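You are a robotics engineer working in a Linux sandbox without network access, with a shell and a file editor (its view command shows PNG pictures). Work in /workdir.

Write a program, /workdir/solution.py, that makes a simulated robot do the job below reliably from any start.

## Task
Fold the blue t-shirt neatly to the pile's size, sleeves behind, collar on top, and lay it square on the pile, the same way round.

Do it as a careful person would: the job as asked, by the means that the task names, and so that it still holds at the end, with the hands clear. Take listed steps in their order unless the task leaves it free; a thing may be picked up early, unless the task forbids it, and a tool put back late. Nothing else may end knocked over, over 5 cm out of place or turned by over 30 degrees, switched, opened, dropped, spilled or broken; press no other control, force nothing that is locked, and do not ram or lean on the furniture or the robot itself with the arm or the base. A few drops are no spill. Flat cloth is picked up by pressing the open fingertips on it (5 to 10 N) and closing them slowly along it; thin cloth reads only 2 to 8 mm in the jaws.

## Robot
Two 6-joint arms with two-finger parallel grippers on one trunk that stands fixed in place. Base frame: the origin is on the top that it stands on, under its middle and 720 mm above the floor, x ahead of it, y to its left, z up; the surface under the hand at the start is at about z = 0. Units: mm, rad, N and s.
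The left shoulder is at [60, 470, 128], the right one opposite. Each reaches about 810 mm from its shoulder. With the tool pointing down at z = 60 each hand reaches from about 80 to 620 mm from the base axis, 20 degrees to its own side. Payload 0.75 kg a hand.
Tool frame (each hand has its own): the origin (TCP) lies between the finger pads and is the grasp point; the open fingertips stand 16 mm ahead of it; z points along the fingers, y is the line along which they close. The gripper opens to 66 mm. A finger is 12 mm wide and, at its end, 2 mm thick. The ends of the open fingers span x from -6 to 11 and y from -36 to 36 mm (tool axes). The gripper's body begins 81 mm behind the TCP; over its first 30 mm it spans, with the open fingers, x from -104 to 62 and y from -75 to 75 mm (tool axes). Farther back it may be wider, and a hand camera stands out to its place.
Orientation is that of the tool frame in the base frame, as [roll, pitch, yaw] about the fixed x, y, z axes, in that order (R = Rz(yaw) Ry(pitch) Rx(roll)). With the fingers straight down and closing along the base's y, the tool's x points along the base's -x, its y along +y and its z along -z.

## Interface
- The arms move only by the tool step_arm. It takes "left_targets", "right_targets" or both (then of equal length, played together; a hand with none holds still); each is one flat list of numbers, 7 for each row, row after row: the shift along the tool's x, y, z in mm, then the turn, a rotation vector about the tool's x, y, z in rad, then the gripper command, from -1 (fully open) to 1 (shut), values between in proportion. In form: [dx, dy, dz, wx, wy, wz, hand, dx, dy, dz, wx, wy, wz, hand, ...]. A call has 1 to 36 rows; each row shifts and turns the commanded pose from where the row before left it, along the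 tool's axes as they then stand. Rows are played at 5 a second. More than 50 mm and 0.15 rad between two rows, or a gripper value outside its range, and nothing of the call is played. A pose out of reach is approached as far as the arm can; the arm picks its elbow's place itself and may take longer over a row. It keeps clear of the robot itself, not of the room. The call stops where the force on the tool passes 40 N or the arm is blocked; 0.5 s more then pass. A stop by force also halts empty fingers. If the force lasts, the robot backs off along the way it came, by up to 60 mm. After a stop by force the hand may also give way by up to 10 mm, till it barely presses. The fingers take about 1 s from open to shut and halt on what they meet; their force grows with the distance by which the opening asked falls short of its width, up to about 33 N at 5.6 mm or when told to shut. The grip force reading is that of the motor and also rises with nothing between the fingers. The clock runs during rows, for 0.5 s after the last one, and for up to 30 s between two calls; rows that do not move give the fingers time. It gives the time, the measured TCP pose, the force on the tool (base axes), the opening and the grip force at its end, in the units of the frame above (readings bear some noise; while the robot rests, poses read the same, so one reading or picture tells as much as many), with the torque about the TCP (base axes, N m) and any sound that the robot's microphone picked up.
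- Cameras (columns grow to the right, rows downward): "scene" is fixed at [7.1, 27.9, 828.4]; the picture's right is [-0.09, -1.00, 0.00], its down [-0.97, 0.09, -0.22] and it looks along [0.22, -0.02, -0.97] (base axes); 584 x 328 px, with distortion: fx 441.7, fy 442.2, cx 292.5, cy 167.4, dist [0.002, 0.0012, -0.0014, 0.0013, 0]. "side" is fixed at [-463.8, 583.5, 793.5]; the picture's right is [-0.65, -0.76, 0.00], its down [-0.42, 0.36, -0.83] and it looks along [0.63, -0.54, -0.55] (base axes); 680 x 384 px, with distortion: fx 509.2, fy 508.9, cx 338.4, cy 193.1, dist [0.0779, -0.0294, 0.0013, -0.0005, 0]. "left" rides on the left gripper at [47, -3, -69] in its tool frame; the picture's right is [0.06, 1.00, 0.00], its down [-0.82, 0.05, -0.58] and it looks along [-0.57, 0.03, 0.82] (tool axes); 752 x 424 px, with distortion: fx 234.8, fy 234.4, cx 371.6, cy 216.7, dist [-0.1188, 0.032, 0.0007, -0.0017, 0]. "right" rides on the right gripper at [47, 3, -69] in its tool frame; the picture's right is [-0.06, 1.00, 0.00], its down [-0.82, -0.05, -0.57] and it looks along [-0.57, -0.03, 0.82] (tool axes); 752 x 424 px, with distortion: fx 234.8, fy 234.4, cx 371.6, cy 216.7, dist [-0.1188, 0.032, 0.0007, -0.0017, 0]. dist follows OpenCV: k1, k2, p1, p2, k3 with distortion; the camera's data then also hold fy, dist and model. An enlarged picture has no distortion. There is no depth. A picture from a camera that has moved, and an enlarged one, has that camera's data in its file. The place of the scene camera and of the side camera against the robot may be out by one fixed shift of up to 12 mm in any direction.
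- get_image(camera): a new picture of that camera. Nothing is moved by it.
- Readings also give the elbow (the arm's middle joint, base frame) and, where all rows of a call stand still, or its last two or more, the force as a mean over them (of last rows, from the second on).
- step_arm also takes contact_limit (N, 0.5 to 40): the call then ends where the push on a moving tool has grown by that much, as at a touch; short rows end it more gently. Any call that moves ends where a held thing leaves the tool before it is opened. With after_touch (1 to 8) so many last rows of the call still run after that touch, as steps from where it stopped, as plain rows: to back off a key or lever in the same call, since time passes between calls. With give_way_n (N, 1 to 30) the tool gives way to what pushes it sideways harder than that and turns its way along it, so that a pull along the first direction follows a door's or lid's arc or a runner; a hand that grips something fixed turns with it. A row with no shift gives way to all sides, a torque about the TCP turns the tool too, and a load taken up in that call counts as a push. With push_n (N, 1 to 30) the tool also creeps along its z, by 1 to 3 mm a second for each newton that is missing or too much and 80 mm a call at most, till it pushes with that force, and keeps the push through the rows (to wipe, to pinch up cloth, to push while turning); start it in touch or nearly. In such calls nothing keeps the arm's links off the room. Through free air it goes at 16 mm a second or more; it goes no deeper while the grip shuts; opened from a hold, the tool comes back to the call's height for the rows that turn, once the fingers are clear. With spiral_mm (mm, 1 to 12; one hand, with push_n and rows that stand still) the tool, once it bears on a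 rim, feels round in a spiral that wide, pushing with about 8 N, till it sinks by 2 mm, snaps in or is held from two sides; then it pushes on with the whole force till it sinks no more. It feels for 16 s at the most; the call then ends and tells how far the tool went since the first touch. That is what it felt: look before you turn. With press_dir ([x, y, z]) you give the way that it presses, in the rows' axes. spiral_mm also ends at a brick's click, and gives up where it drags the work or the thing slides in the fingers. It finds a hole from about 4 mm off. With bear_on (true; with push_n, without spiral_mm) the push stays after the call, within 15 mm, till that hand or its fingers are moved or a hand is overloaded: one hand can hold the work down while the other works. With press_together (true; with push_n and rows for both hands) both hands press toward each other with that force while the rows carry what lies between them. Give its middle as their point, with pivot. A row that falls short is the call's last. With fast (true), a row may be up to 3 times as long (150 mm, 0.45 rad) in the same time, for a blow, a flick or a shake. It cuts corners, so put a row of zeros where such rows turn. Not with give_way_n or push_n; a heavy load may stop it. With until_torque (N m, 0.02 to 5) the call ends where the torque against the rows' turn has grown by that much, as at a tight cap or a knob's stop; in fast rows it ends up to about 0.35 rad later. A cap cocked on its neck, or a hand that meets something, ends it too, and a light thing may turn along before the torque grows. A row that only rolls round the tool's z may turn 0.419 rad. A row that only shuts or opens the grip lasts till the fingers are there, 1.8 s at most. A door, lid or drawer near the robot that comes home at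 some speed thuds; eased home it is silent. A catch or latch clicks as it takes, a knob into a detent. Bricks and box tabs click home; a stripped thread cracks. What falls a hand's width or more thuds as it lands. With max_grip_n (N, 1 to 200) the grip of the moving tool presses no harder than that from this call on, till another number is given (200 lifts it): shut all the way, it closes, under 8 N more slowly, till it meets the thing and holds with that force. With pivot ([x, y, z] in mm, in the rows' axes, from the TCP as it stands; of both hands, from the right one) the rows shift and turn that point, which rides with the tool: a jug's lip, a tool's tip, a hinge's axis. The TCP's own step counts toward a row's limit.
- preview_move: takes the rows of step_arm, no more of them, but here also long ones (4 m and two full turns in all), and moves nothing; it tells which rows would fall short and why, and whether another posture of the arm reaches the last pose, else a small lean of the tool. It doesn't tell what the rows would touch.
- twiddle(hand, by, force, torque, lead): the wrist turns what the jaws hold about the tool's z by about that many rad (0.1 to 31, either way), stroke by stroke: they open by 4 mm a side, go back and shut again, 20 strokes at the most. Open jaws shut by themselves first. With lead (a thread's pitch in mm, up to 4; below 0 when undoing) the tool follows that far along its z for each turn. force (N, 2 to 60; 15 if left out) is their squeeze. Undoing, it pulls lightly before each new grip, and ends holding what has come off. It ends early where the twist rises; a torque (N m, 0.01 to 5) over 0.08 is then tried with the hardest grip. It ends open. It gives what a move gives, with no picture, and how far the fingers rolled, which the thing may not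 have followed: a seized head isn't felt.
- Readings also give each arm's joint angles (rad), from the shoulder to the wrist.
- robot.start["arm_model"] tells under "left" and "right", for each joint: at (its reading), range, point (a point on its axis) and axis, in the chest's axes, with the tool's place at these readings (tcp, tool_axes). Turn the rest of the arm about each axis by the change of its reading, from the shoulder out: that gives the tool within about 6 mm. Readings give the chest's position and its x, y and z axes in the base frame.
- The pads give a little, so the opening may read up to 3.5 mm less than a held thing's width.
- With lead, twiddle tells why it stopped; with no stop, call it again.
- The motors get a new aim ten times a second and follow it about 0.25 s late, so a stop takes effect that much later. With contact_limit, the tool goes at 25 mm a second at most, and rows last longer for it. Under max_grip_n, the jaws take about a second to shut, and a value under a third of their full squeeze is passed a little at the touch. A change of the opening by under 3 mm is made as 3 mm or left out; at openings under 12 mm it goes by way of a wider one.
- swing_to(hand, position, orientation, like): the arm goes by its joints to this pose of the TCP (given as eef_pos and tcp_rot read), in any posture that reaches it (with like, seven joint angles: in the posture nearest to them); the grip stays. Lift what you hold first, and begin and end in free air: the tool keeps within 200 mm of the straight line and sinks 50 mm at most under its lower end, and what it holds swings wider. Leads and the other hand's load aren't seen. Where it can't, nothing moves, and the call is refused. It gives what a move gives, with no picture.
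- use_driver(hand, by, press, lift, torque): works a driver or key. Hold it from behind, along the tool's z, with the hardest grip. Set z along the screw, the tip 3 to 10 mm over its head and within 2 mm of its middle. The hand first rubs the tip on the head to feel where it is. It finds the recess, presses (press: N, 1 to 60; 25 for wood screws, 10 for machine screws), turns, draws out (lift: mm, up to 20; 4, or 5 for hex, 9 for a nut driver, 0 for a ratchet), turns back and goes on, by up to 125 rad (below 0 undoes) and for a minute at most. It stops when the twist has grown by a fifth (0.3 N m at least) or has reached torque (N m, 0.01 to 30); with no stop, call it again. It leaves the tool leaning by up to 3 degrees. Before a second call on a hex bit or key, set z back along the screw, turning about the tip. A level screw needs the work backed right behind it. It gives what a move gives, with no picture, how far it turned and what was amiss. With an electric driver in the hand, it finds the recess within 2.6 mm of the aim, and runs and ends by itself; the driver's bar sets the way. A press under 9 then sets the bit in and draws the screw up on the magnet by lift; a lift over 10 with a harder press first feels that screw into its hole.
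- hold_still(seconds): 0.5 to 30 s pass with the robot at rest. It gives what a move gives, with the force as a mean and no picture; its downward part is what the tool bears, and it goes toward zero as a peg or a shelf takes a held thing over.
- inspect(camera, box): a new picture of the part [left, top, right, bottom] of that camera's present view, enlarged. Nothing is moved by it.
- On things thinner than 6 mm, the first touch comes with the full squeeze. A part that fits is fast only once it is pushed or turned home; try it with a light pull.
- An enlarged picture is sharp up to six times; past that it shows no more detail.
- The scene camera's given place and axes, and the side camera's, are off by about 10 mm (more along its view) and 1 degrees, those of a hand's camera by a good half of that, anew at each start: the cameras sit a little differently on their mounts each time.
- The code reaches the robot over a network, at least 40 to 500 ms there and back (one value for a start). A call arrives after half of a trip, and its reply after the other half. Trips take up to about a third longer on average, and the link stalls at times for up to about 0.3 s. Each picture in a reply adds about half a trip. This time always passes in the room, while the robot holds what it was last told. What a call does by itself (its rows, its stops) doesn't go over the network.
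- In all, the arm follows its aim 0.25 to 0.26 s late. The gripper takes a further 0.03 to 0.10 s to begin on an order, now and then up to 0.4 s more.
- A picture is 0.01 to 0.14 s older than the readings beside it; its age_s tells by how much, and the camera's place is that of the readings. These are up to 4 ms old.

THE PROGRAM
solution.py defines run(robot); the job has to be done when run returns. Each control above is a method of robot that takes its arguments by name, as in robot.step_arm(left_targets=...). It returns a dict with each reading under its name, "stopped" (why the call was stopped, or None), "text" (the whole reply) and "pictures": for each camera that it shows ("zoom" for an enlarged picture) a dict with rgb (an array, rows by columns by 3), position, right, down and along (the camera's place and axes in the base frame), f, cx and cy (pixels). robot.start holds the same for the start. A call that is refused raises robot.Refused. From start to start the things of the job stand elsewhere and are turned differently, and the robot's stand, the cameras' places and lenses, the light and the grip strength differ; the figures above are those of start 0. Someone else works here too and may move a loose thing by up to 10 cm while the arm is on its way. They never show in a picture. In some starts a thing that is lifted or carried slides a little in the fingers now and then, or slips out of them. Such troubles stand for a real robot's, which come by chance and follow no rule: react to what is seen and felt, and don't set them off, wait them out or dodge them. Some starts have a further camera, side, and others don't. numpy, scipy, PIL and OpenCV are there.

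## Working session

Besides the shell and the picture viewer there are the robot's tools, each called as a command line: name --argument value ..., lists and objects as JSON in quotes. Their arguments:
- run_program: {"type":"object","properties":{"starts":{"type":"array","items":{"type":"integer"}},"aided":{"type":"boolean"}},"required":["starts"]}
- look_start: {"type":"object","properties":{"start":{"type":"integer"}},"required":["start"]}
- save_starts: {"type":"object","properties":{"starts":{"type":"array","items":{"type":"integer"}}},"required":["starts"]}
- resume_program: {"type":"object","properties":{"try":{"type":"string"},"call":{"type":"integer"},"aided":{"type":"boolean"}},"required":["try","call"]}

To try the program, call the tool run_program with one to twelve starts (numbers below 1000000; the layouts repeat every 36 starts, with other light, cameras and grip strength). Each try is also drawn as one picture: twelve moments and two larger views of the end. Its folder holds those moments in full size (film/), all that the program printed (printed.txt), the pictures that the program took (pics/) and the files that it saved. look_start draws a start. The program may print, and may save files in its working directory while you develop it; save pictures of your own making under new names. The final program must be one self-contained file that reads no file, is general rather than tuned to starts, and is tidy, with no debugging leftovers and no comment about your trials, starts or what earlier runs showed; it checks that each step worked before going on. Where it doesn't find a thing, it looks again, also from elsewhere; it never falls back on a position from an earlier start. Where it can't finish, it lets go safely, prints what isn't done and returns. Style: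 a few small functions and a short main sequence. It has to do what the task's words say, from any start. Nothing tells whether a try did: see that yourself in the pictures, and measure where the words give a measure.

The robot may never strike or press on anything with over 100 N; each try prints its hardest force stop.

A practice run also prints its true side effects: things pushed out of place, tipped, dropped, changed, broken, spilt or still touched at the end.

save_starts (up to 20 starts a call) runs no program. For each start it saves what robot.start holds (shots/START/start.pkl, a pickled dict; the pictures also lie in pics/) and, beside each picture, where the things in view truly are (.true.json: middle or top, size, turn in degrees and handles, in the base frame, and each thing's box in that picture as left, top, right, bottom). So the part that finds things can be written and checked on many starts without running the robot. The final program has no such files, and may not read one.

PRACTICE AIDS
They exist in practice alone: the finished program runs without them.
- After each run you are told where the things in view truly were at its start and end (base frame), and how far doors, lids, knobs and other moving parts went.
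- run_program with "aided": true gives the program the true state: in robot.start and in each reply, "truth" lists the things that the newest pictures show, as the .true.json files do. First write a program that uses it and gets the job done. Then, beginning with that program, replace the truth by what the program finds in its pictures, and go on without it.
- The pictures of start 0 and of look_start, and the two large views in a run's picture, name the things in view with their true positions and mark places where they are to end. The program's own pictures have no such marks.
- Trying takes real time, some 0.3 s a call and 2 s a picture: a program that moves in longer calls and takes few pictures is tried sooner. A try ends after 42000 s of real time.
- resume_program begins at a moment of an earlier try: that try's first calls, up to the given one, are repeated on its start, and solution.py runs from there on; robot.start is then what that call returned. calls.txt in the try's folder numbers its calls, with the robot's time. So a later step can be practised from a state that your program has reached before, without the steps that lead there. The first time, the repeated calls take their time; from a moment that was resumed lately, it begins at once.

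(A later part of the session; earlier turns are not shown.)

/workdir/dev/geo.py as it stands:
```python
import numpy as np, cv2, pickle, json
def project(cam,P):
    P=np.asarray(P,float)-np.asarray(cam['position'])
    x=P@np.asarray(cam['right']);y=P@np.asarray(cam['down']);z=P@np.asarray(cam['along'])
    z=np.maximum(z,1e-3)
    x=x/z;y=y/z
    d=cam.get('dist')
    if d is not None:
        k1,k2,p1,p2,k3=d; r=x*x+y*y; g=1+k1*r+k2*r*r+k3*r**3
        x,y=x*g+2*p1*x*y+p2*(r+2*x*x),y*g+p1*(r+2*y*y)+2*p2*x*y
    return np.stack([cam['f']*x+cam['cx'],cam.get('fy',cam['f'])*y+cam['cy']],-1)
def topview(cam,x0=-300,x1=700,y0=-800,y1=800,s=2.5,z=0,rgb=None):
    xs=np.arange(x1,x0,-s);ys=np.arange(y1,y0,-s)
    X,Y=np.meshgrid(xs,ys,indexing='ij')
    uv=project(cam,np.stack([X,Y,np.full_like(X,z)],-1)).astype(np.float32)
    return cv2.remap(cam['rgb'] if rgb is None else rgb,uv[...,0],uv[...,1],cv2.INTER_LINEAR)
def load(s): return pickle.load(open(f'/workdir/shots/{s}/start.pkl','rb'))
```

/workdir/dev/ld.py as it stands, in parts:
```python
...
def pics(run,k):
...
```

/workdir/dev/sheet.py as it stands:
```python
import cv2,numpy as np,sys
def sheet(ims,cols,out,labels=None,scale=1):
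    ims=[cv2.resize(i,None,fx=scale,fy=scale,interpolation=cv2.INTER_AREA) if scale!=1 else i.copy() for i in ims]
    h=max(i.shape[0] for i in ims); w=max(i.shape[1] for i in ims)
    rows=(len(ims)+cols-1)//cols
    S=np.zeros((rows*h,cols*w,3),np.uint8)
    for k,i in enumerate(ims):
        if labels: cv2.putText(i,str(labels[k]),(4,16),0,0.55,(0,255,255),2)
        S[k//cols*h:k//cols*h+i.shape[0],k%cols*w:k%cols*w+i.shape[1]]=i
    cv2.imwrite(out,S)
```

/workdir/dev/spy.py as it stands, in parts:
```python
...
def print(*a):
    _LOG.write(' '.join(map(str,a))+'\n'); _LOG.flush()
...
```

```bash
cd /workdir/dev; sed -n 420,700p core.py; cat real.py; cat spy.py; cat mk.py; cat fl.py
```

```text
def edge(view, start, way, reach=150):
    """The distance from start along way at which the colour ends."""
    distances = np.arange(0.0, reach)
    band = start + distances[:, None, None] * way + np.arange(-12, 13, 3)[:, None] * left_of(way)
    return distances[np.argmax(np.cumsum(view(band).mean(1)))]


def home_in(arms, hand, grip, frame):
    """Bring a hand down over a grip, fitting its outline anew on the way; gives the goal for the pinch."""
    arms.rise([hand], 150)
    for z, doubt in ((150, grip.doubt), (105, (26, 0.15)), (62, (12, 0))):
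        facing = frame.at(grip.facing) - frame.origin
        arms.move({hand: aim(frame.at(grip.point), z, heading(facing), facing * grip.lean, OPEN)})
        frame, score = fit(View(arms, hand, blue, grip.z), grip.outline, frame, grip.spot, grip.size, *doubt)
        if score < 0.4:
            raise Trouble(grip.name + " was not found")
    return aim(frame.at(grip.point), 45, heading(facing), facing * grip.lean, grip.jaws)


def look_down(arms, hand, point, along, colour, z, height):
    """The view of a point on the level z from a hand that faces along or against the given way."""
    facing = unit(wrap(heading(along), heading(point - ARM_ROOT[hand][:2]), np.pi))
    arms.rise([hand], z + 75)
    arms.move({hand: aim(point + (32 - 0.21 * height) * facing, max(z + height, arms.goal[hand][2]),
                         heading(facing), (0, 0), OPEN)}, {hand: aim(z=z + height)})
    return View(arms, hand, colour, z)


def middle_across(arms, hand, point, along, height=60):
    """The middle of the folded shirt beside point, its width there and the view."""
    view = look_down(arms, hand, point, along, blue, 8, height)
    left, right = (edge(view, point, side * left_of(along)) for side in (1, -1))
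    return point + left_of(along) * (left - right) / 2, left + right, view


def find_end(arms, hand, tip, out):
    """The middle of the folded shirt's end that points along out, and its width there."""
    for height in (140, 75):
        middle, width, view = middle_across(arms, hand, tip - 35 * out, out, height)
        tip = middle + out * (edge(view, middle - 30 * out, out) - 30)
    return tip, width


def find_heap(arms):
    for name in ("scene", *HANDS):
        heap, score = fit(View(arms, name, blue, 12), HEAP, Frame((100, 0), np.pi / 2), (120, -15), (190, 150), 300, np.pi, 4)
        if score > 0.5:
            return heap
    raise Trouble("the crumpled shirt was not found")


def fit_pile(view, frame, reach, span):
    return fit(view, PILE, frame, (0, 0), (170, 190), reach, span, 4)


def look_at_pile(arms, hand, pile, distance, outward, sideways, turn):
    out = unit(heading(pile.origin - ARM_ROOT[hand][:2]))
    yaw = heading(out) + turn * SIDE[hand]
    lean = outward * out + sideways * SIDE[hand] * left_of(out) - 0.19 * unit(yaw)
    tcp = (*pile.origin, RIM_LEVEL) - orientation(lean, yaw).apply((47 - 0.19 * distance, 0, 0.98 * distance - 69))
    arms.move({hand: aim(tcp[:2], tcp[2], yaw, lean, OPEN)})
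    return View(arms, hand, pale, RIM_LEVEL)


def near_and_far(pile):
    return HANDS if pile.origin[1] > 0 else HANDS[::-1]


def rim_equations(view, seen, pile):
    """What each clear bit of the rim tells: its factors for the arm's offsets and the pile's x, y and turn, and its gap."""
    bits = [(a + (b - a) * share, left_of(unit(heading(b - a)))) for a, b in zip(RIM, RIM[1:])
            for share in np.linspace(0, 1, 2 * int(np.linalg.norm(b - a) / 12) + 1)[1::2]]
    (rim, outward), steps = map(np.array, zip(*bits)), np.arange(-12, 12.1, 0.5)
    sums = np.cumsum(view(seen.at(rim[:, None, :2] + outward[:, None] * (steps[:, None] - 0.25))), 1)
    found = np.c_[seen.at(rim[:, :2] + outward * steps[sums.argmax(1), None]), [view.z] * len(rim)]
    rim, outward, rays = np.c_[pile.at(rim[:, :2]), rim[:, 2]], outward @ [pile.u, pile.v], found - view.camera["position"]
    normals = np.c_[outward, -(rays[:, :2] * outward).sum(1) / rays[:, 2]]
    shifts = [np.cross(axis, found - point) for point, axis in zip(*joints(view.name, *view.read_pose))]
    shifts += [(-1, 0, 0), (0, -1, 0), np.cross(rim - (*pile.origin, 0), (0, 0, 1)), rim - found]
    clear = (sums.max(1) - np.maximum(sums[:, -1], 0) > 6) & (normals[:, 2] > 0)
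    return np.transpose([(normals * shift).sum(1) for shift in shifts])[clear]


def adjust(arms, pile, fits):
    """Alter the joints' offsets and the pile's place so that the fits of all views agree, outliers apart."""
    rows = []
    for view, seen in fits:
        own = rim_equations(view, seen, pile)
        rows.append(np.c_[own[:, :8] * (view.name == "left"), own[:, :8] * (view.name == "right"), own[:, 8:]])
    factors, gaps = np.vstack(rows)[:, :-1], np.vstack(rows)[:, -1]
    stiffness = np.diag((4 / np.r_[USUAL_OFFSETS, USUAL_OFFSETS, 100, 100, 1]) ** 2)
    pull, weights = stiffness @ np.r_[arms.offsets["left"], arms.offsets["right"], 0, 0, 0], 1
    for _ in range(10):
        change = np.linalg.solve(factors.T * weights @ factors + stiffness, factors.T * weights @ gaps - pull)
        weights = 1 / (1 + ((gaps - factors @ change) / 2.5) ** 2)
    arms.offsets = {"left": arms.offsets["left"] + change[:8], "right": arms.offsets["right"] + change[8:16]}
    return Frame(pile.origin + change[16:18], pile.angle + change[18])


def reconcile(arms, views, pile):
    """The pile's place by all views, which also settle which end is the collar."""
    pile = max(pile, Frame(pile.origin, pile.angle + np.pi), key=lambda end: sum(fit_pile(v, end, 90, 0.25)[1] for v in views))
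    for doubt in ((90, 0.25), (30, 0.1), (8, 0)):
        fits = [(view, *fit_pile(view, pile, *doubt)) for view in views]
        pile = adjust(arms, pile, [(view, seen) for view, seen, score in fits if score > 0.2])
        for view in views:
            view.place_camera(arms)
    return pile


def survey(arms, pile):
    """Look at the pile from many postures of both arms; this gives its place and the offsets of their joints."""
    views = []
    for hand, plan in zip(near_and_far(pile), (NEAR_VIEWS, FAR_VIEWS)):
        views += [look_at_pile(arms, hand, pile, *how) for how in plan]
        arms.park([hand])
    return reconcile(arms, views, pile)


def pile_guesses(arms):
    """Likely places of the pile as the parked hands and the scene camera see them, the best first."""
    fits = [fit_pile(View(arms, name, pale, RIM_LEVEL), Frame((200, 230 * side), 0), 140, np.pi)
            for hand, side in SIDE.items() for name in (hand, "scene")]
    return [frame for frame, _ in sorted(fits, key=lambda found: -found[1])]


def find_pile(arms):
    for guess in pile_guesses(arms):
        hand = near_and_far(guess)[0]
        pile, score = fit_pile(look_at_pile(arms, hand, guess, *NEAR_VIEWS[0]), guess, 120, np.pi)
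        if score > 0.33:
            return survey(arms, pile)
        arms.park([hand])
    raise Trouble("the pile was not found")


def check_pile(arms, pile):
    """The pile's place, found anew if it has been moved."""
    hand = near_and_far(pile)[0]
    seen, score = fit_pile(look_at_pile(arms, hand, pile, *NEAR_VIEWS[0]), pile, 120, 0.5)
    arms.park([hand])
    stayed = score > 0.25 and np.abs(pile.inside(seen.at(RIM[:, :2])) - RIM[:, :2]).max() < 13
    return pile if stayed else find_pile(arms)


# ---------------------------------------------------------------- folding

def take(arms, frame, **grips):
    goals = {hand: home_in(arms, hand, grip, frame) for hand, grip in grips.items()}
    arms.pinch(goals, " and ".join(grip.name for grip in grips.values()))


def spread(arms, way):
    """Let the shirt hang by its cuffs and lay it face up with the hem toward x * way; the left hand lets go."""
    x, y, last = (330, 65, 175) if way > 0 else (160, 130, 140)

    def hold(back, half, z, lean, **pace):
        return dict({hand: aim((x - way * back, y + side * half), z, -side * np.pi / 2, (0, -side * lean))
                     for hand, side in SIDE.items()}, **pace)
    arms.carry(dict({hand: aim(z=100) for hand in HANDS}, step=30), hold(way * (x - 270), 160, 280, 0.5),
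               hold(40, 210, 400, 0.6), hold(10, 228, 360, 0.5, step=25), hold(0, 228, 320, 0.4, step=15))
    left_x = max(190, x - 225 * way)
    arms.carry(hold(90, 228, 260, 0.4),
               dict(left=aim((left_x, y + 228), last, lean=(0, -0.3)), right=aim((max(135, x - 225 * way), y - 228), last)),
               dict(left=aim((left_x, y + 210), 150 if way > 0 else 70)))
    arms.let_go(["left"])
    arms.move(dict(left=aim((280, y + 170), 300, jaws=OPEN)))
    return Frame((0, 0), np.pi / 2 * (1 - way), way).pinned(HEM.point, (315, -42) if way > 0 else (162, 56))


def lay_collar(arms, way):
    """Hang the shirt by cuff and hem and lay its collar part flat; the right hand lets go."""
    y, cuff = (-200, (180, 120)) if way > 0 else (0, (160, 105))

    def spot(ahead, left):
        return 282 + way * ahead, y + left
    arms.carry(dict(left=aim(z=100), right=aim(z=200), step=30),
               dict(left=aim((270 + 40 * way, y + 170), 400, -np.pi / 2 * (1 + way / 2), (0, -0.3)),
                    right=aim((270 - 40 * way, y - 70), 300, np.pi / 2 * (1 + way / 2), (0, 0.2))),
               dict(left=aim(spot(-70, 215), 530, -np.pi / 2, (0, 0)), right=aim(spot(-70, -90), 430, np.pi / 2 * (1 + way), (0, 0))),
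               dict(left=aim(spot(-165, 198), 480), right=aim(spot(-160, -120), 405), step=25))
    arms.carry(dict(left=aim(spot(-140, 216), 365), right=aim(spot(-130, -100), 290)),
               dict(left=aim(spot(-20, 360), 150), right=aim(spot(*cuff), 70)), step=35)
    arms.let_go(["right"])
    return Frame((0, 0), np.pi / 2 + 0.3 * way, way).pinned(SHOULDER.point, spot(80, 44))


def free_place(pile, way):
    """Where the long folded strip can lie clear of the pile, in reach of both hands."""
    angle, middle, shift = (1.47, (287, -50), (0, -1)) if way > 0 else (2.1, (290, 55), (0.3, 1))
    rim = pile.at(square(1, 0.2).reshape(-1, 2) * (95, 112))
    for distance in range(0, 200, 5):
        strip = Frame((0, 0), angle, way).pinned((0, 211), middle + distance * np.array(shift))
        if (np.abs(strip.inside(rim) - (0, 211)) > (132, 223)).any(1).all():
            return strip
    raise Trouble("there is no room beside the pile")


def fold_sides(arms, strip):
    """Hang the shirt by one side and lay it down to and fro, so that both sides come to lie under it."""
    def hold(u, z, lean=0.0, **pace):
        return dict({hand: aim(strip.at((u, v)), z, heading(-strip.v * SIDE[hand]), -strip.v * SIDE[hand] * 0.15 - strip.u * lean)
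                     for hand, v in (("right", SHOULDER.point[1] - 3), ("left", HEM.point[1] + 3))}, **pace)
    y = arms.goal["left"][1]
    arms.carry(dict(left=aim(z=200), right=aim(z=100), step=30),
               dict(left=aim((280, y - 12), 390, -np.pi / 2, (0, -0.2)), right=aim((280, y - 382), 390, np.pi / 2, (0, 0.2))),
               hold(119, 362), hold(119, 362, rows=3))
    arms.carry(hold(15, 297), hold(-85, 222), hold(-115, 192), step=30)
    arms.carry(hold(-97, 182), hold(-45, 155, 0.1), hold(5, 108, 0.3), hold(33, 80, 0.5), hold(68, 56, 0.5),
               hold(85, 28, 0.5, step=12), step=25)
    arms.let_go(HANDS, away=strip.u * 12)


def measure_strip(arms, strip):
    """The strip's frame with its origin where it is to be doubled."""
    collar, collar_width = find_end(arms, "right", strip.at((0, 4)), -strip.v)
    arms.park(["right"])
    hem, hem_width = find_end(arms, "left", strip.at((0, 422)), strip.v)
    along = unit(heading(hem - collar))
    middle, width, _ = middle_across(arms, "left", collar + along * (FOLDED_LENGTH - 6), along)
    arms.park(["left"])
    print("strip", collar, hem, middle, collar_width, width, hem_width)
    return Frame(middle, heading(-along))


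def astride(frame, v, z, way, lean, **pace):
    """Goals for both hands, facing each other across the v axis of frame."""
    return dict({hand: aim(frame.at((HALF * way * side, v)), z, heading(-frame.u * way * side), -frame.u * way * side * lean)
                 for hand, side in SIDE.items()}, **pace)


def lay_on_pile(arms, fold, pile):
    """Lift the strip across its middle, so that it hangs doubled, and lay it down from the collar on."""
    way = -np.sign(pile.v[0])
    arms.move(astride(fold, 0, 200, way, LEAN), astride(fold, 0, 80, way, LEAN))
    arms.pinch({hand: np.r_[goal[:6], 44] for hand, goal in astride(fold, 0, 45, way, LEAN).items()}, "the strip")
    high, start = PILE_TOP + FOLDED_LENGTH + 25, pile.at((0, 155))
    lifted = fold.at((0, 110 if way < 0 else 0))
    turn = wrap(pile.angle - fold.angle)
    arms.carry(astride(fold, 10, 90, way, LEAN, step=25),
               *[astride(Frame(lifted + (start - lifted) * share, fold.angle + turn * share), 0, high, way, LEAN + MORE * share)
                 for share in np.linspace(0, 1, 5)], step=30)
    arms.carry_exactly(*[astride(pile, v, PILE_TOP + z, way, LEAN + MORE, rows=3)
                         for v, z in ((150, 225), (135, 212), (74, 180), (-25, 88), (-85, 40), (-108, 27))], step=25)
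    arms.let_go(HANDS, away=-pile.v * 15)


def fold_shirt(arms):
    arms.park()
    pile = find_pile(arms)
    heap = find_heap(arms)
    way = -np.sign(heap.u[1])
    take(arms, heap, left=CUFFS[int(way < 0)], right=CUFFS[int(way > 0)])
    take(arms, spread(arms, way), left=HEM)
    take(arms, lay_collar(arms, way), right=SHOULDER)
    strip = free_place(pile, way)
    fold_sides(arms, strip)
    fold = measure_strip(arms, strip)
    lay_on_pile(arms, fold, check_pile(arms, pile))


def run(robot):
    arms = Arms(robot)
    try:
        fold_shirt(arms)
    except (Trouble, robot.Refused) as trouble:
        print("Not done:", trouble)
        with suppress(Trouble, robot.Refused):
            arms.put_down()
    with suppress(Trouble, robot.Refused):
        arms.park()
def _setup(s):
    def stage(tag,F=lambda r,*a:r): return lambda r,*a:_tell(tag,F(r,*a))
    _hook('spread',stage('spread')); _hook('lay_collar',stage('collar')); _hook('fold_sides',stage('strip',lambda r,a,f:f))
    _hook('measure_strip',lambda r,a,f:_tell('fold',r,()))
    _hook('carry_exactly',before=lambda *a,**k:_tell('hang',_pile(),('scene','side')),cls=Arms)
    v=_VAR.get(round(float(np.sum(s.start['left_eef_pos'])+np.sum(s.start['right_eef_pos'])),1),{}); globals().update(v); print('VARIANT',v)
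    def tighten(a,hands):
        for n,(jaws,opt) in enumerate((([SHUT],dict(max_grip_n=200)),([SHUT],dict(max_grip_n=18)),([1,SHUT],{}),([11,SHUT],dict(max_grip_n=25)))):
            weak=[h for h in hands if a.readings[h+'_grip_force']<16]
            if not weak: return
            b=[(a.opening(h),a.readings[h+'_grip_force']) for h in weak]
            for j in jaws: a.move({h:aim(jaws=j) for h in weak},**opt)
            print('  REMEDY',n,b,[(a.opening(h),a.readings[h+'_grip_force']) for h in weak])
    Arms.tighten=tighten
def _finish(s):
    a=_G['arms']; P=_pile(); print('FINISH'); _tell('end',P,('scene','side'))
    n,f=near_and_far(P); look_at_pile(a,n,P,340,0,0,0); _tell('end',P,()); a.park([n]); look_at_pile(a,f,P,260,.9,0,0); a.park([f])


# ======================= dev only =======================
import sys as _sys, time as _time, pickle as _pickle, traceback as _tb
np.set_printoptions(suppress=True,precision=1,linewidth=200)
_LOG=open('log.txt','w'); _REC=[]; _G={}
def print(*a):
    _LOG.write(' '.join(map(str,a))+'\n'); _LOG.flush()
_BODY=np.array([[x,y,z] for x in np.linspace(-104,62,6) for y in np.linspace(-75,75,5) for z in(-81,-111)]+[[x,y,z] for x in(47,85) for y in(-22,22) for z in(-55,-100)]+[[x,y,z] for x in(-30,30) for y in(-30,30) for z in(-160,-200,-230)]+[[0,y,z] for y in(-36,36) for z in(-40,16)])
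_W={}
def _where():
    f=_sys._getframe(2); n=[]
    while f and f.f_code.co_name not in('run','_run'):
        if f.f_code.co_name not in('move','carry','picture','__init__','<dictcomp>','<listcomp>','_w','<lambda>','fold_shirt','carry_exactly'): n.append(f.f_code.co_name)
        f=f.f_back
    return '.'.join(n[::-1])
def _warn(tag,poses):
    P={h:p+R.apply(_BODY) for h,(p,R) in poses.items()}; d={'hands':np.linalg.norm(P['left'][:,None]-P['right'],axis=2).min()-30}
    for h,Q in P.items():
        x=np.interp(Q[:,2],[100,420],[0,-100]); d['pole'+h[0]]=(np.hypot(Q[:,0]-x,Q[:,1])-np.where(Q[:,2]<105,48,22)).min()-20
        d['window'+h[0]]=570-Q[:,0].max(); d['base'+h[0]]=np.linalg.norm((Q-ARM_ROOT[h])[:,:2],axis=1).min()-70
    for k,v in d.items():
        if v<_W.get((tag,k),0): _W[tag,k]=v
class Spy:
    def __init__(s,robot): s.r=robot; s.start=robot.start; s.Refused=robot.Refused; s.truth=robot.start.get('truth'); s.n=0; s.dry=type(robot).__name__=='Fake'
    def step_arm(s,**a):
        tag=_where(); t0=_time.time(); A=_G['arms']; r=s.r.step_arm(**a); s.n+=1
        print('%d %s wall %.0f clock %s %s'%(s.n,tag,_time.time()-t0,r.get('clock'),r['stopped'] or ''))
        for h in HANDS:
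            if h+'_targets' in a:
                R=Rotation.from_euler('xyz',r[h+'_tcp_rot']); M=R.as_matrix()
                print('    %s cmd %s off %s rot %s tilt %.0f cross %.0f F %s w %.1f gf %.0f'%(h[0],A.sent[h][0].round(),r[h+'_eef_pos']-A.sent[h][0],np.degrees((R*A.sent[h][1].inv()).as_rotvec()),np.degrees(np.arccos(np.clip(-M[2,2],-1,1))),np.degrees(np.arcsin(M[2,1])),r[h+'_force'],r[h+'_gripper_width'],r[h+'_grip_force']))
        x=[e for e in r['text'].split('chest axes')[1].split('\n')[1:] if e.strip()]+[e for e in r['text'].split('clock')[0].split('\n') if e.strip() and not s.dry]
        if x and x!=_G.get('x'): print('    TEXT',' '.join(x)[:400])
        _G['x']=x; _REC.append((tag,{k:v for k,v in r.items() if k not in('text','pictures')},dict(A.goal)))
        return r
    def get_image(s,camera):
        r=s.r.get_image(camera=camera); s.n+=1
        if r.get('truth'): s.truth=r['truth']
        _REC.append(('pic '+camera,{k:v for k,v in r['pictures'][camera].items() if k!='rgb'},r.get('truth'),_where())); return r
    def __getattr__(s,k): return getattr(s.r,k)
def _shirt():
    T=[t for t in _G['spy'].truth or [] if 'blue' in t['name']]; return T[0] if T else None
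def _pile():
    if _G['spy'].dry and 'pile' not in _G: _G['pile']=Frame((75,215),np.radians(151))
    T=sorted([t for t in _G['spy'].truth or [] if 'folded' in t['name']],key=lambda t:-t['centre'][2])
    if T and T[0]['centre'][2]>25: _G['pile']=Frame(T[0]['centre'][:2],np.radians(T[0]['yaw']+90))
    return _G.get('pile')
def _tell(tag,F=None,cams=('scene',)):
    for c in cams:
        if c!='side' or c in _G['spy'].start['pictures']: _G['spy'].get_image(camera=c)
    t=_shirt()
    if t: print('  TRUTH',tag,[[*(F.inside(p[:2]) if F else np.array(p[:2])).round().astype(int).tolist(),int(p[2])] for p in(*t['own_corners'],t['neck'])],'top',t['top_z'],'corners',[(F.inside(p[:2]) if F else np.array(p[:2])).round().astype(int).tolist() for p in t['corners']])
def _hook(name,after=None,before=None,cls=None):
    f=getattr(cls,name) if cls else globals()[name]
    def _w(*a,**k):
        if before: before(*a,**k)
        r=f(*a,**k); q=after(r,*a,**k) if after else None
        return r if q is None else q
    setattr(cls,name,_w) if cls else globals().__setitem__(name,_w)
def _fit(r,view,outline,frame,spot,*a):
    if _G.get('quiet'): _G['quiet'].append(r[1]); return (frame,1) if _G['spy'].dry else None
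    print('    FIT %.2f moved'%r[1],frame.inside(r[0].at(spot))-spot,'turn %.0f'%np.degrees(r[0].angle-frame.angle)); _REC.append(('fit',r[0].origin,r[0].angle,r[0].flip,r[1])); _G['frame']=r[0]
    if outline is PILE and _pile(): print('      vs truth',_pile().inside(r[0].at(spot))-spot,'%.0f'%np.degrees(wrap(r[0].angle-_pile().angle)))
    if _G['spy'].dry and a[1]<150: return frame,1
def _reconciled(r,arms,views,pile):
    q=np.array(_G.pop('quiet')[1:]).reshape(5,-1); print('  VOTE %.3f %.3f'%(q[0].mean(),q[1].mean()),'scores',(q[-1]*100).astype(int)); print('  MOUNT',[(len(m),np.median(m,0)) for m in arms.mounts.values() if m])
    if _G['spy'].dry: arms.offsets={h:np.zeros(8) for h in HANDS}
    print('  OFFSETS',*[np.degrees(o) for o in arms.offsets.values()]); _REC.append(('offsets',dict(arms.offsets))); return _pilecheck('near',r)
def _pilecheck(tag,F):
    P=_pile()
    if P: print('  PILE',tag,P.inside(F.origin),'turn %.1f'%np.degrees(wrap(F.angle-P.angle)))
    _REC.append(('pile',F.origin,F.angle))
    if _G['spy'].dry: return P
_plan=Arms.plan
def _plan2(s,leg,hands,step):
    tag=_where().replace('._plan2','')
    for row in _plan(s,leg,hands,step): _warn(tag,row[1]); yield row
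Arms.plan=_plan2
_hook('__init__',lambda r,s,robot:_G.__setitem__('arms',s),cls=Arms)
_hook('fit',_fit)
_hook('pile_guesses',lambda r,a:[_pilecheck('guess',g) or g for g in r])
_hook('reconcile',_reconciled,lambda *a:_G.__setitem__('quiet',[0]))
_hook('find_end',lambda r,a,h,tip,out:print('    END moved',Frame(tip,heading(out)).inside(r[0]),'width',r[1]) or ((tip,180) if _G['spy'].dry or _G.get('ghost') else None))
_hook('middle_across',lambda r,a,h,p,*k:(p,180,r[2]) if _G['spy'].dry or _G.get('ghost') else None)
_hook('free_place',lambda r,*a:print('  STRIP at',r.origin))
_run=run
def run(robot):
    _G['spy']=s=Spy(robot); t0=_time.time(); _pile()
    try: _setup(s); _run(s); _finish(s)
    except Exception: print('CRASH',_tb.format_exc())
    print('WARN',' '.join('%s/%s:%d'%(*k,v) for k,v in _W.items() if v<-10)); print('total wall %.0f'%(_time.time()-t0)); _pickle.dump(_REC,open('log.pkl','wb'))
def _finish(s): pass
"mk.py 'starts:dict' ... -> dev solution with per-start variants"
import sys,pickle,numpy as np
V={}
for a in sys.argv[1:]:
    ks,d=a.split(':',1)
    for k in ks.split(','):
        s=pickle.load(open(f'/workdir/shots/{k}/start.pkl','rb')); V.setdefault(round(float(np.sum(s['left_eef_pos'])+np.sum(s['right_eef_pos'])),1),{}).update(eval('dict(%s)'%d))
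open('/workdir/solution.py','w').write(''.join(open(f).read() for f in('core.py','spy.py','real.py'))+'_VAR=%r\n'%V)
from off import *
import re
for run in sys.argv[1:]:
  for d in sorted(glob.glob(f'/workdir/runs/{run}_*'),key=lambda d:int(d.split('start')[-1])):
    k=d.split('start')[-1]; L=pickle.load(open(d+'/log.pkl','rb')); T=open(d+'/log.txt').read()
    def tr(tag):
        m=re.findall(r'TRUTH %s (\[\[.*?\]\]) top ([\d.]+) corners (.*)'%tag,T); return (np.array(eval(m[0][0])),np.array(eval(m[0][2]))) if m else (np.zeros((5,3),int),np.zeros((4,2),int))
    M=[e for e in L if e[0]=='lay_on_pile']; P=pile_of(pics(run,k)); 
    if len(M)<3: continue
    hs=HANDS if P.v[0]>0 else HANDS[::-1]; pre=[e for e in L if e[0].endswith('press_and_shut')][-1]; o=''
    for i,h in enumerate(hs):
        r=M[1][1]; R=Rotation.from_euler('xyz',r[h+'_tcp_rot']).as_matrix(); R0=Rotation.from_euler('xyz',pre[1][h+'_tcp_rot']).as_matrix()
        c=tr('end')[1]; top=c[c[:,1]>0]; bot=c[c[:,1]<0]; ex=min if i==0 else max
        o+=' | %s w %.1f gf %2.0f dl %.2f hem %4d %4d %4d sh %4d fold %4d'%('far ' if i==0 else 'near',r[h+'_gripper_width'],r[h+'_grip_force'],np.arccos(-R[2,2])-np.arccos(-R0[2,2]),tr('fold')[0][i,0],tr('hang')[0][i,0],tr('end')[0][i,0],ex(top[:,0])-tr('end')[0][4,0],ex(bot[:,0]))
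    print(run,k.rjust(2),o)
```

```bash
cd /workdir/dev; python3 fl.py 020 021; cat endv.py; python3 endv.py 021; cp ../view/a.png ../view/b.png; python3 endv.py 020; ls ../runs | tail -5
```

```text
020  1  | far  w 4.2 gf 27 dl 0.29 hem  -14    0  -43 sh -105 fold  -83 | near w 4.2 gf 28 dl 0.28 hem   54    0   60 sh   96 fold   71
020  2  | far  w 5.3 gf 22 dl 0.50 hem  -23    0  -53 sh -118 fold  -84 | near w 5.0 gf 30 dl 0.21 hem   61    0   49 sh   83 fold  102
020  4  | far  w 4.8 gf 28 dl 0.16 hem  -57    0  -80 sh -110 fold  -92 | near w 3.4 gf 27 dl 0.17 hem   48    0   69 sh  126 fold   90
020  7  | far  w 5.0 gf 27 dl 0.50 hem   -4    0   -4 sh  -78 fold  -67 | near w 3.6 gf 22 dl 0.30 hem   84    0   75 sh  107 fold   81
020 12  | far  w 4.7 gf 21 dl 0.68 hem  -17    0  -23 sh  -96 fold  -82 | near w 4.2 gf 33 dl 0.24 hem   60    0   60 sh  110 fold   91
020 13  | far  w 3.2 gf 22 dl 0.27 hem  -55    0 -146 sh -142 fold  -89 | near w 7.0 gf  2 dl 0.14 hem   42    0   70 sh  115 fold   92
020 17  | far  w 4.6 gf 28 dl 0.18 hem  -18    0  -49 sh -109 fold  -78 | near w 4.0 gf 33 dl 0.21 hem   47    0   60 sh   76 fold   87
020 20  | far  w 3.1 gf 27 dl 0.33 hem   -5    0  -13 sh  -98 fold  -71 | near w 3.1 gf 27 dl -0.22 hem   33    0   76 sh   98 fold   93
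020 26  | far  w 3.4 gf 26 dl 0.15 hem  -47    0  -53 sh -123 fold -101 | near w 3.4 gf 26 dl 0.17 hem   17    0   58 sh   98 fold   85
020 28  | far  w 4.0 gf 22 dl 0.75 hem  -37    0  -39 sh -107 fold  -79 | near w 4.2 gf 30 dl 0.14 hem   37    0   78 sh   93 fold   92
020 29  | far  w 3.1 gf 21 dl 0.21 hem   -8    0  -32 sh -109 fold  -87 | near w 2.3 gf 20 dl 0.12 hem   17    0   69 sh  107 fold  100
020 32  | far  w 3.2 gf 20 dl 0.23 hem  -40    0 -110 sh -149 fold  -84 | near w 6.5 gf  8 dl 0.14 hem   76    0   82 sh   90 fold   96
021  1  | far  w 5.5 gf 26 dl 0.24 hem  -22  -26  -37 sh  -92 fold  -78 | near w 4.4 gf 28 dl 0.21 hem   30   33   48 sh   84 fold   73
021  2  | far  w 3.1 gf 33 dl 0.50 hem  -23  -61 -102 sh -131 fold  -84 | near w 5.9 gf 27 dl 0.22 hem   39   49   71 sh   97 fold   88
021  4  | far  w 4.8 gf 18 dl 0.08 hem  -29  -26  -27 sh  -97 fold  -76 | near w 5.1 gf 15 dl 0.10 hem   14   62   72 sh   99 fold   90
021  7  | far  w 4.2 gf 22 dl 0.53 hem  -10  -36  -66 sh  -82 fold  -64 | near w 3.6 gf 33 dl 0.31 hem   46   49   72 sh  127 fold   68
021 12  | far  w 5.2 gf 22 dl 0.61 hem   -8   -5  -10 sh  -95 fold  -80 | near w 4.7 gf 31 dl 0.16 hem   40   52   68 sh   96 fold   84
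021 13  | far  w 4.3 gf 22 dl 0.18 hem  -32  -56  -70 sh -111 fold  -77 | near w 3.4 gf 22 dl 0.07 hem   23   29   32 sh   87 fold   81
021 17  | far  w 5.6 gf 22 dl 0.17 hem  -15  -26  -48 sh  -92 fold  -72 | near w 4.3 gf 32 dl 0.21 hem   31   25   36 sh   86 fold   82
021 20  | far  w 3.6 gf 27 dl 0.35 hem   -2  -70  -93 sh -113 fold  -68 | near w 4.3 gf 27 dl -0.17 hem   48   70   64 sh  107 fold   82
021 26  | far  w 4.4 gf 15 dl 0.06 hem  -26  -44  -49 sh -115 fold  -95 | near w 3.5 gf 15 dl 0.12 hem   72   62   71 sh   99 fold   85
021 28  | far  w 3.6 gf 32 dl 0.75 hem  -16   -7  -30 sh -103 fold  -76 | near w 4.3 gf 23 dl 0.09 hem   39   39   79 sh   90 fold   81
021 29  | far  w 3.1 gf 17 dl 0.24 hem   19    8   10 sh -103 fold  -80 | near w 5.9 gf 16 dl 0.13 hem   14   13   22 sh   88 fold   75
021 32  | far  w 3.6 gf 20 dl 0.22 hem  -20  -26  -36 sh -112 fold  -71 | near w 5.3 gf 18 dl 0.24 hem   27   42   38 sh   79 fold   75
from off import *
run=sys.argv[1]; ims=[];lab=[]
for d in sorted(glob.glob(f'/workdir/runs/{run}_*'),key=lambda d:int(d.split('start')[-1])):
    k=d.split('start')[-1]
    if len(sys.argv)>2 and k not in sys.argv[2].split(','): continue
    P=pics(run,k); L=pickle.load(open(d+'/log.pkl','rb')); S=Still(); O=[e[1] for e in L if e[0]=='offsets']
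    if O: S.offsets=O[-1]
    Q=[p for p in P if '_finish' in p[0] and p[1] in HANDS]
    if not Q: continue
    for p in P[2:16]:
        if p[1]==Q[0][1]: S.view(p,blue,0)
    F=pile_of(P[::-1]) or Frame(*[e[1:] for e in L if e[0]=='pile'][-1]); V=S.view(Q[0],blue,55); im=rect(V.camera,F,55,160,.8)
    cv2.rectangle(im,(200-118,200-143),(200+118,200+143),(0,0,255),1); ims.append(im); lab.append(k)
sheet(ims,4,'/workdir/view/a.png',lab,1)
021_start28
021_start29
021_start32
021_start4
021_start7
```

View /workdir/view/a.png

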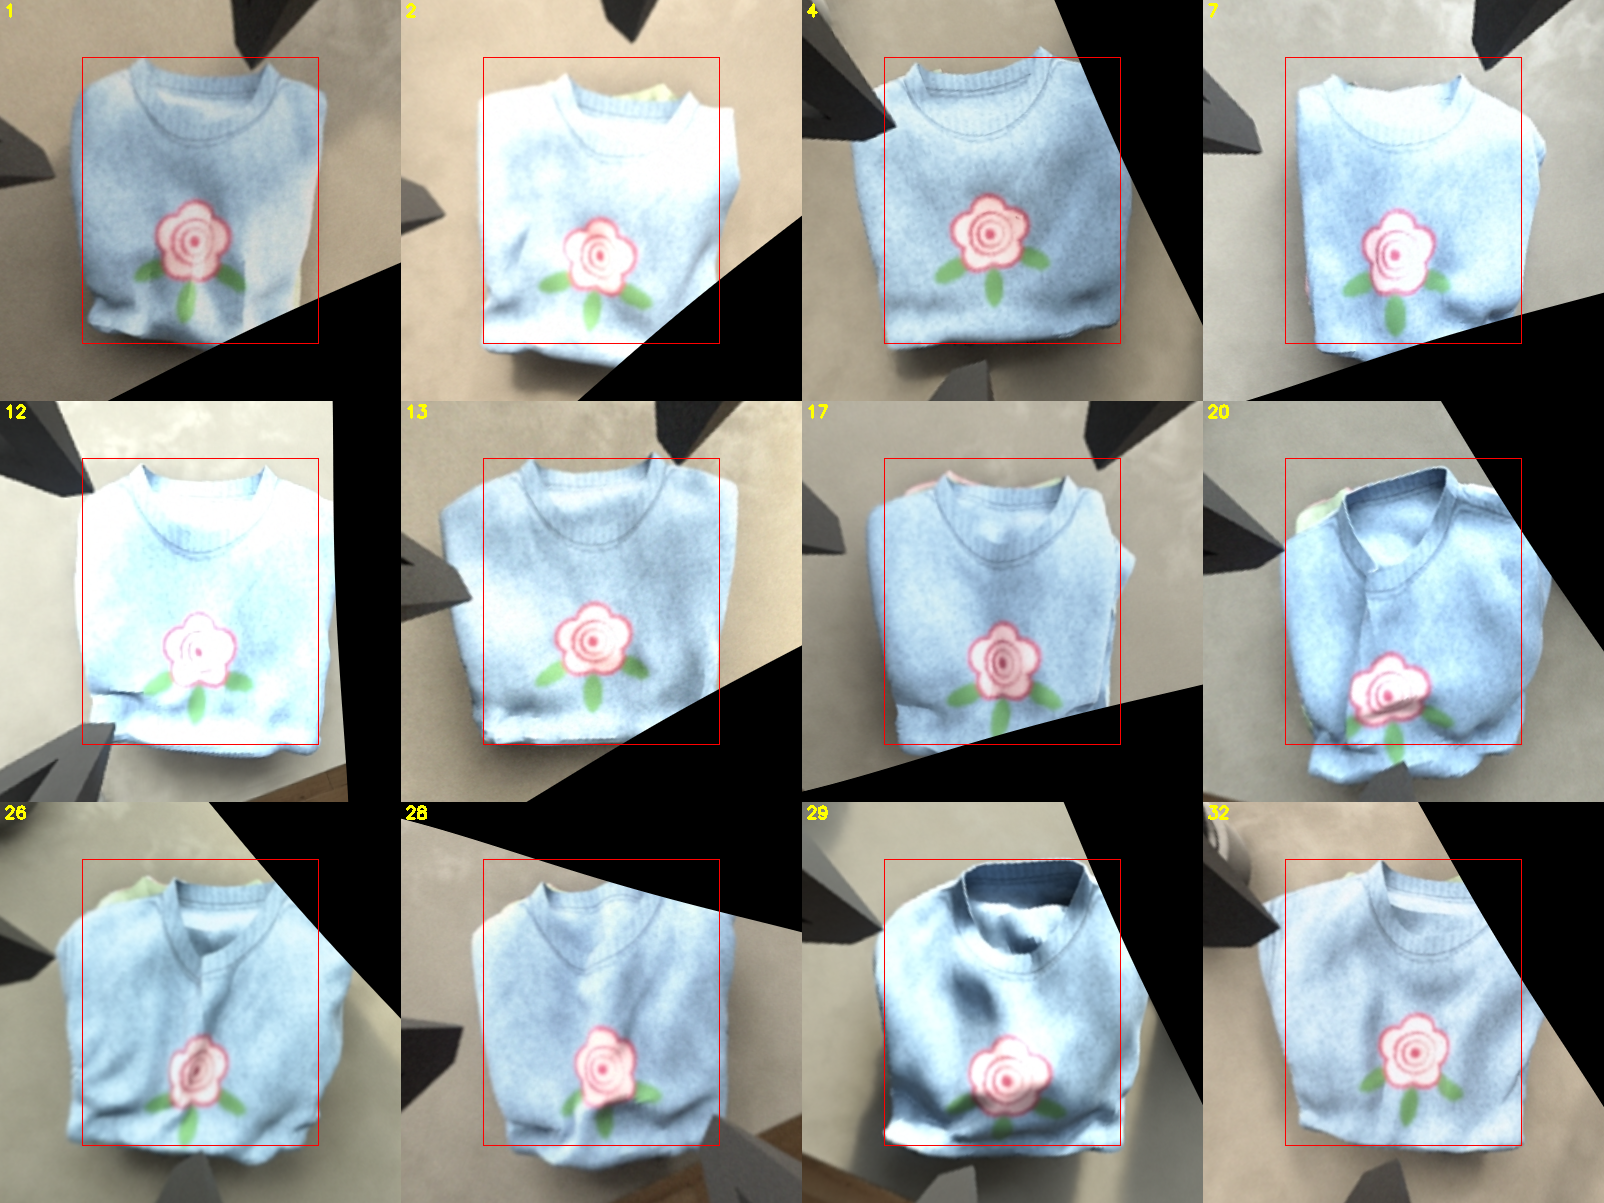

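View /workdir/view/b.png

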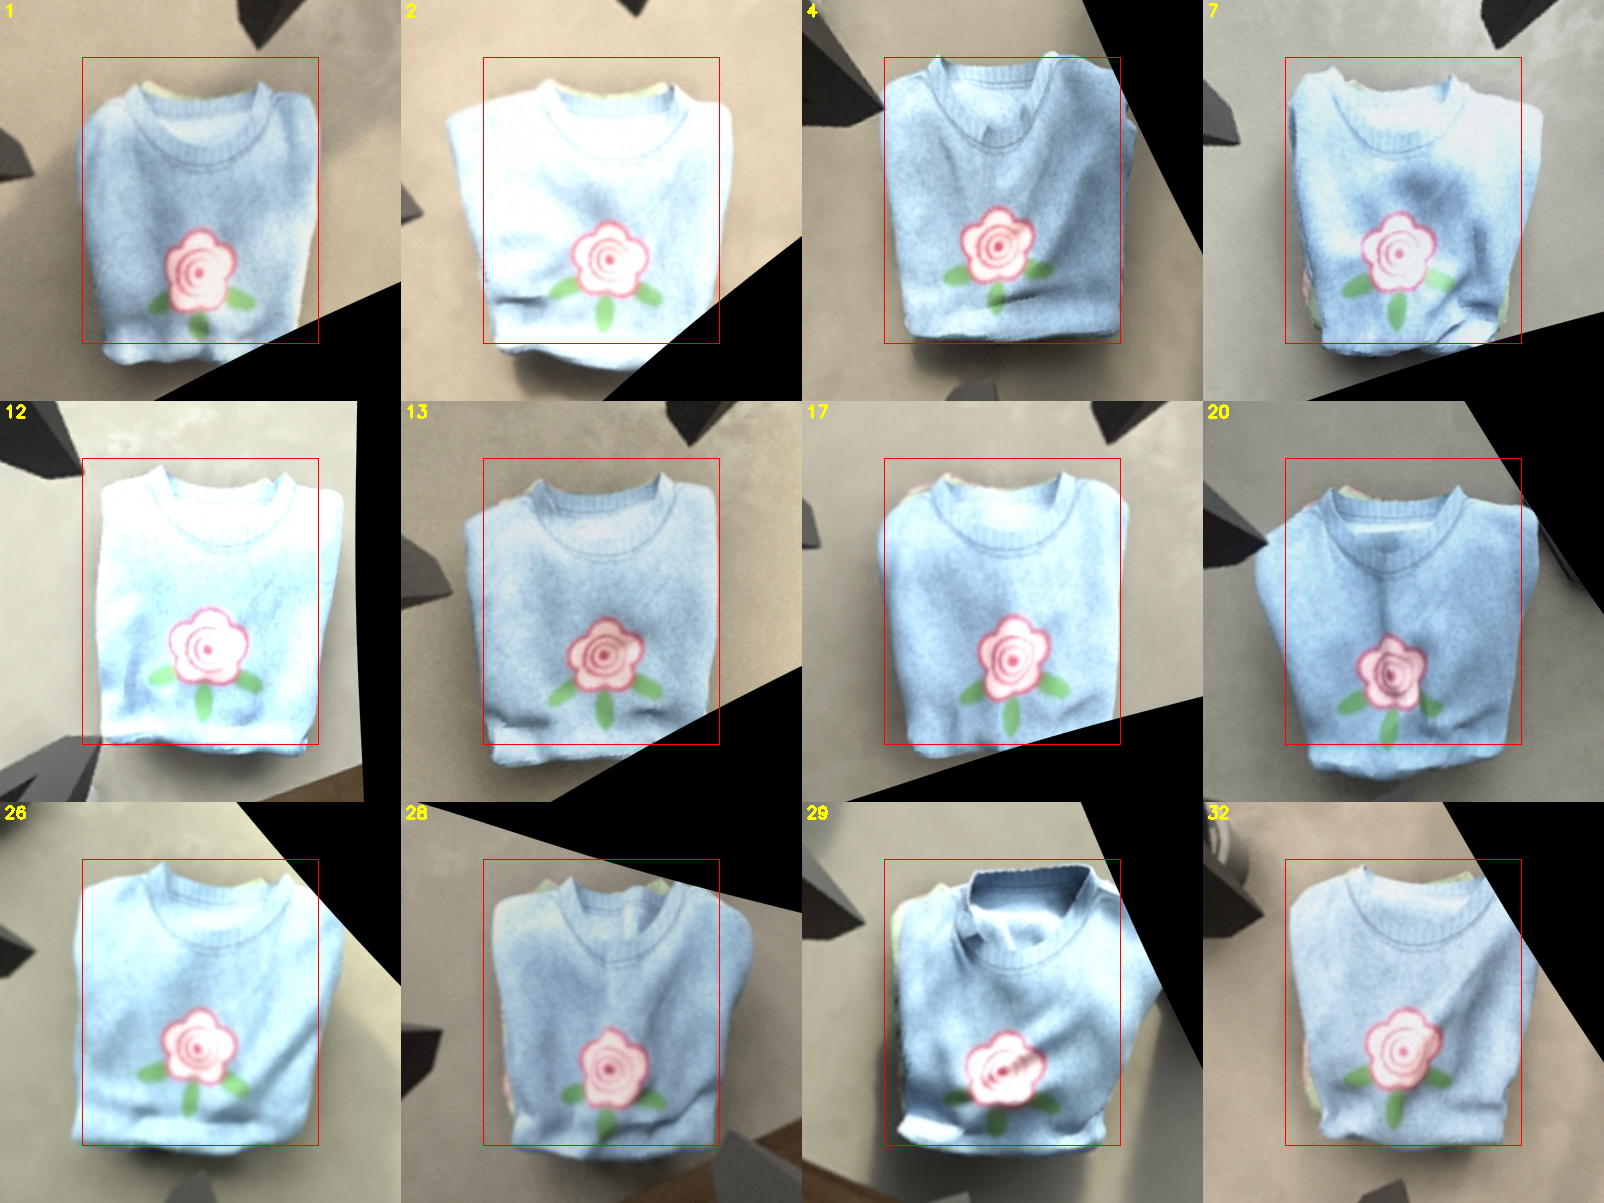

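```bash
cd /workdir/dev; cat off.py ld.py hv.py stv.py gv.py | cut -c1-260; python3 - <<'E'
import json,glob
for k in range(36):
    f=glob.glob(f'/workdir/shots/{k}/pics/*true.json')
    if not f: continue
    T=[t for g in f for t in (lambda j:j if isinstance(j,list) else j.get('things',[]))(json.load(open(g)))]
    P=sorted([t for t in T if 'folded' in t['name']],key=lambda t:-t['centre'][2])
    print(k,(P[0]['centre'][:2],round(P[0]['yaw']+90)) if P else None,end='; ')
E
```

```text
"offline helpers: a stand-in for Arms that serves saved pictures"
import json,pickle,glob,time,sys
exec(open('/workdir/dev/core.py').read())
from ld import pics,rgb
from geo import load
from sheet import sheet
np.set_printoptions(suppress=True,precision=1,linewidth=200)
class Still(Arms):
    "serves saved pictures: s.view(p,colour,z)"
    def __init__(s): s.robot=s; s.offsets={h:np.zeros(8) for h in HANDS}; s.mounts={h:[] for h in HANDS}
    def get_image(s,camera): return {'pictures':{camera:s.cam}}
    def view(s,p,colour,z): s.cam=rgb(p[2]); s.readings=p[3]; return View(s,p[1],colour,z)
def things(k): return json.load(open(f'/workdir/shots/{k}/pics/000_scene.true.json'))['things']
def true_heap(k):
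    t=[t for t in things(k) if 'blue' in t['name']][0]; A,B=np.array(t['own_corners'][2:])[:,:2]; return Frame(A,heading(B-A)+np.pi/2)
def true_pile(k):
    T=sorted([t for t in things(k%36) if 'folded' in t['name']],key=lambda t:-t['centre'][2])
    if T and T[0]['centre'][2]>25: return Frame(T[0]['centre'][:2],np.radians(T[0]['yaw']+90))
def pile_of(P):
    for p in P:
        T=sorted([t for t in p[4] or [] if 'folded' in t['name']],key=lambda t:-t['centre'][2])
        if T and T[0]['centre'][2]>25: return Frame(T[0]['centre'][:2],np.radians(T[0]['yaw']+90))
def rect(c,F,z,half=150,cell=1):
    xy=F.at(square(half,cell)*(1,-1)); px=project(c,np.concatenate([xy,np.full_like(xy[...,:1],z)],-1)).astype(np.float32)
    return cv2.remap(c['rgb'][...,::-1],px,None,cv2.INTER_LINEAR)
import pickle,glob,cv2,numpy as np,json
from scipy.spatial.transform import Rotation as Rot
def pics(run,k):
    "list of (where, name, cam, readings, truth)"
    d=glob.glob(f'/workdir/runs/{run}_start{k}')[0]; L=pickle.load(open(d+'/log.pkl','rb')); F=[f for f in sorted(glob.glob(d+'/pics/*.png')) if not f.split('/')[-1].startswith('000')]; i=0; out=[]; r=None; tag=''
    for e in L:
        if e[0].startswith('pic '):
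            c={k:(np.array(v) if isinstance(v,list) else v) for k,v in e[1].items()}; c['file']=F[i]; i+=1; n=e[0][4:]
            out.append((e[3] if len(e)>3 else tag,n,c,r,e[2]))
        elif e[0] in('fit','pile','offsets'): pass
        else: tag,r=e[0],e[1]
    return out
def rgb(c): c['rgb']=cv2.imread(c['file'])[...,::-1].copy(); return c
from off import *
# hv.py run tagpart starts : crops of scene/side pictures about the shirt
run,part=sys.argv[1:3]; ims=[];lab=[]
for k in sys.argv[3].split(','):
    for p in pics(run,k):
        if p[1] in('scene','side') and part in p[0]:
            t=[t for t in p[4] if 'blue' in t['name']]
            if not t: continue
            c=rgb(p[2]); x,y=project(c,t[0]['centre']); R=c['f']*190/np.linalg.norm(np.array(t[0]['centre'])-c['position'])
            ims.append(cv2.resize(cv2.getRectSubPix(c['rgb'][...,::-1].copy(),(int(2*R),int(2*R)),(x,y)),(400,400),interpolation=cv2.INTER_CUBIC)); lab.append(k+' '+p[1])
sheet(ims,4,'/workdir/view/a.png',lab,1)
from off import *
# stv.py run stage [starts]: rectified scene views after a stage
run,stage=sys.argv[1:3]; ims=[];lab=[]
for d in sorted(glob.glob(f'/workdir/runs/{run}_*'),key=lambda d:int(d.split('start')[-1])):
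    k=d.split('start')[-1]
    if len(sys.argv)>3 and k not in sys.argv[3].split(','): continue
    P=[p for p in pics(run,k) if p[1]=='scene' and '_tell' in p[0]]; p=P[int(stage)]; t=[t for t in p[4] if 'blue' in t['name']][0]
    hem=np.mean(t['own_corners'][:2],0)[:2]; neck=np.array(t['neck'][:2]); F=Frame(t['centre'][:2],heading(neck-hem))
    im=rect(rgb(p[2]),F,8,270 if stage<'2' else 240,1.35 if stage<'2' else .8); ims.append(im if stage<'2' else im[:,150:-150]); lab.append(k)
sheet(ims,4 if stage<'2' else 6,'/workdir/view/a.png',lab,1 if stage<'2' else .88)
from off import *
# gv.py run which(hem|shoulder) starts : last hand picture before the pinch with the fitted outline
run,which=sys.argv[1:3]; ims=[];lab=[]
for k in sys.argv[3].split(','):
    d=glob.glob(f'/workdir/runs/{run}_start{k}')[0]; L=pickle.load(open(d+'/log.pkl','rb')); P=pics(run,k); S=Still(); S.offsets=[e[1] for e in L if e[0]=='offsets'][0]
    [S.view(p,blue,0) for p in P[2:17] if p[1] in HANDS]
    fits=[L[i+1] for i,e in enumerate(L) if e[0].startswith('pic ') and 'home_in' in e[3]]; Q=[p for p in P if 'home_in' in p[0]]; g=HEM if which=='hem' else SHOULDER
    for j in([6,8] if which=='hem' else [9,11]):
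        V=S.view(Q[j],blue,5); im=V.camera['rgb'][...,::-1].copy(); F=Frame(*fits[j][1:4]); o=np.array(SHIRT,float); o=np.concatenate([np.linspace(a,b,10) for a,b in zip(o,o[1:])])
        for q in project(V.camera,np.c_[F.at(o),[5]*len(o)]): cv2.circle(im,tuple(np.int32(np.clip(q,-999,2000)).tolist()),1,(0,0,255),-1)
        cv2.circle(im,tuple(np.int32(project(V.camera,np.r_[F.at(g.point),5])).tolist()),4,(0,255,255),-1); ims.append(im[:330,130:620]); lab.append('%s %.2f'%(k,fits[j][4]))
sheet(ims,4,'/workdir/view/a.png',lab,.8)
0 ([280.0, -223.0], 12); 1 ([222.0, -250.0], 25); 2 ([219.0, -260.0], 10); 3 ([188.0, -274.0], -10); 4 ([163.0, 210.0], 181); 5 ([140.0, 219.0], 152); 6 ([192.0, -247.0], 9); 7 ([250.0, -294.0], 23); 8 ([224.0, -260.0], 30); 9 ([170.0, 185.0], 179); 10 ([231.0, 267.0], 175); 11 ([127.0, 233.0], 207); 12 ([144.0, -208.0], -22); 13 ([201.0, -182.0], 33); 14 ([169.0, -223.0], 19); 15 ([186.0, -252.0], -1); 16 ([221.0, -233.0], -19); 17 ([220.0, -252.0], 34); 18 ([213.0, 203.0], 208); 19 ([188.0, -237.0], -27); 20 ([230.0, 285.0], 193); 21 ([244.0, -243.0], -25); 22 ([179.0, -224.0], 13); 23 ([72.0, -210.0], -16); 24 ([144.0, -235.0], -2); 25 ([175.0, -244.0], 34); 26 ([235.0, 181.0], 173); 27 ([260.0, 229.0], 193); 28 ([273.0, 261.0], 155); 29 ([243.0, 286.0], 204); 30 ([220.0, 252.0], 153); 31 ([154.0, 226.0], 184); 32 ([153.0, 180.0], 171); 33 None; 34 ([197.0, -167.0], 14); 35 ([228.0, -244.0], 30); 
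```

```bash
cd /workdir/dev; python3 hv.py 021 lay_on_pile 1,2,7,13,17,20,26,32; python3 - <<'E'
from off import *
P=pics('021','1'); print([t for t in P[-1][4] if 'blue' in t['name']]); print([t for t in P[-2][4] if 'folded' in t['name']][:1])
E
cat ../runs/021_start1/printed.txt | tail -20; ls ../runs/021_start1
```

```text
[{'name': 'blue t-shirt', 'centre': [205.0, -257.0, 59.0], 'corners': [[87.0, -227.0, 48.0], [152.0, -363.0, 63.0], [337.0, -285.0, 66.0], [240.0, -136.0, 58.0]], 'top_z': 85.0, 'own_corners': [[268.0, -188.0, 53.0], [309.0, -262.0, 53.0], [268.0, -229.0, 75.0], [262.0, -257.0, 59.0]], 'lies_open': 0.26, 'neck': [302.0, -208.0, 43.0]}]
[{'name': 'folded t-shirt', 'centre': [222.0, -251.0, 31.0], 'size': [189.0, 229.0, 21.0], 'yaw': -65.0, 'tilt': 0, 'foot_top_z': [21.0, 42.0]}]
calls.txt
film
film.png
log.pkl
log.txt
pics
printed.txt
solution.py
```

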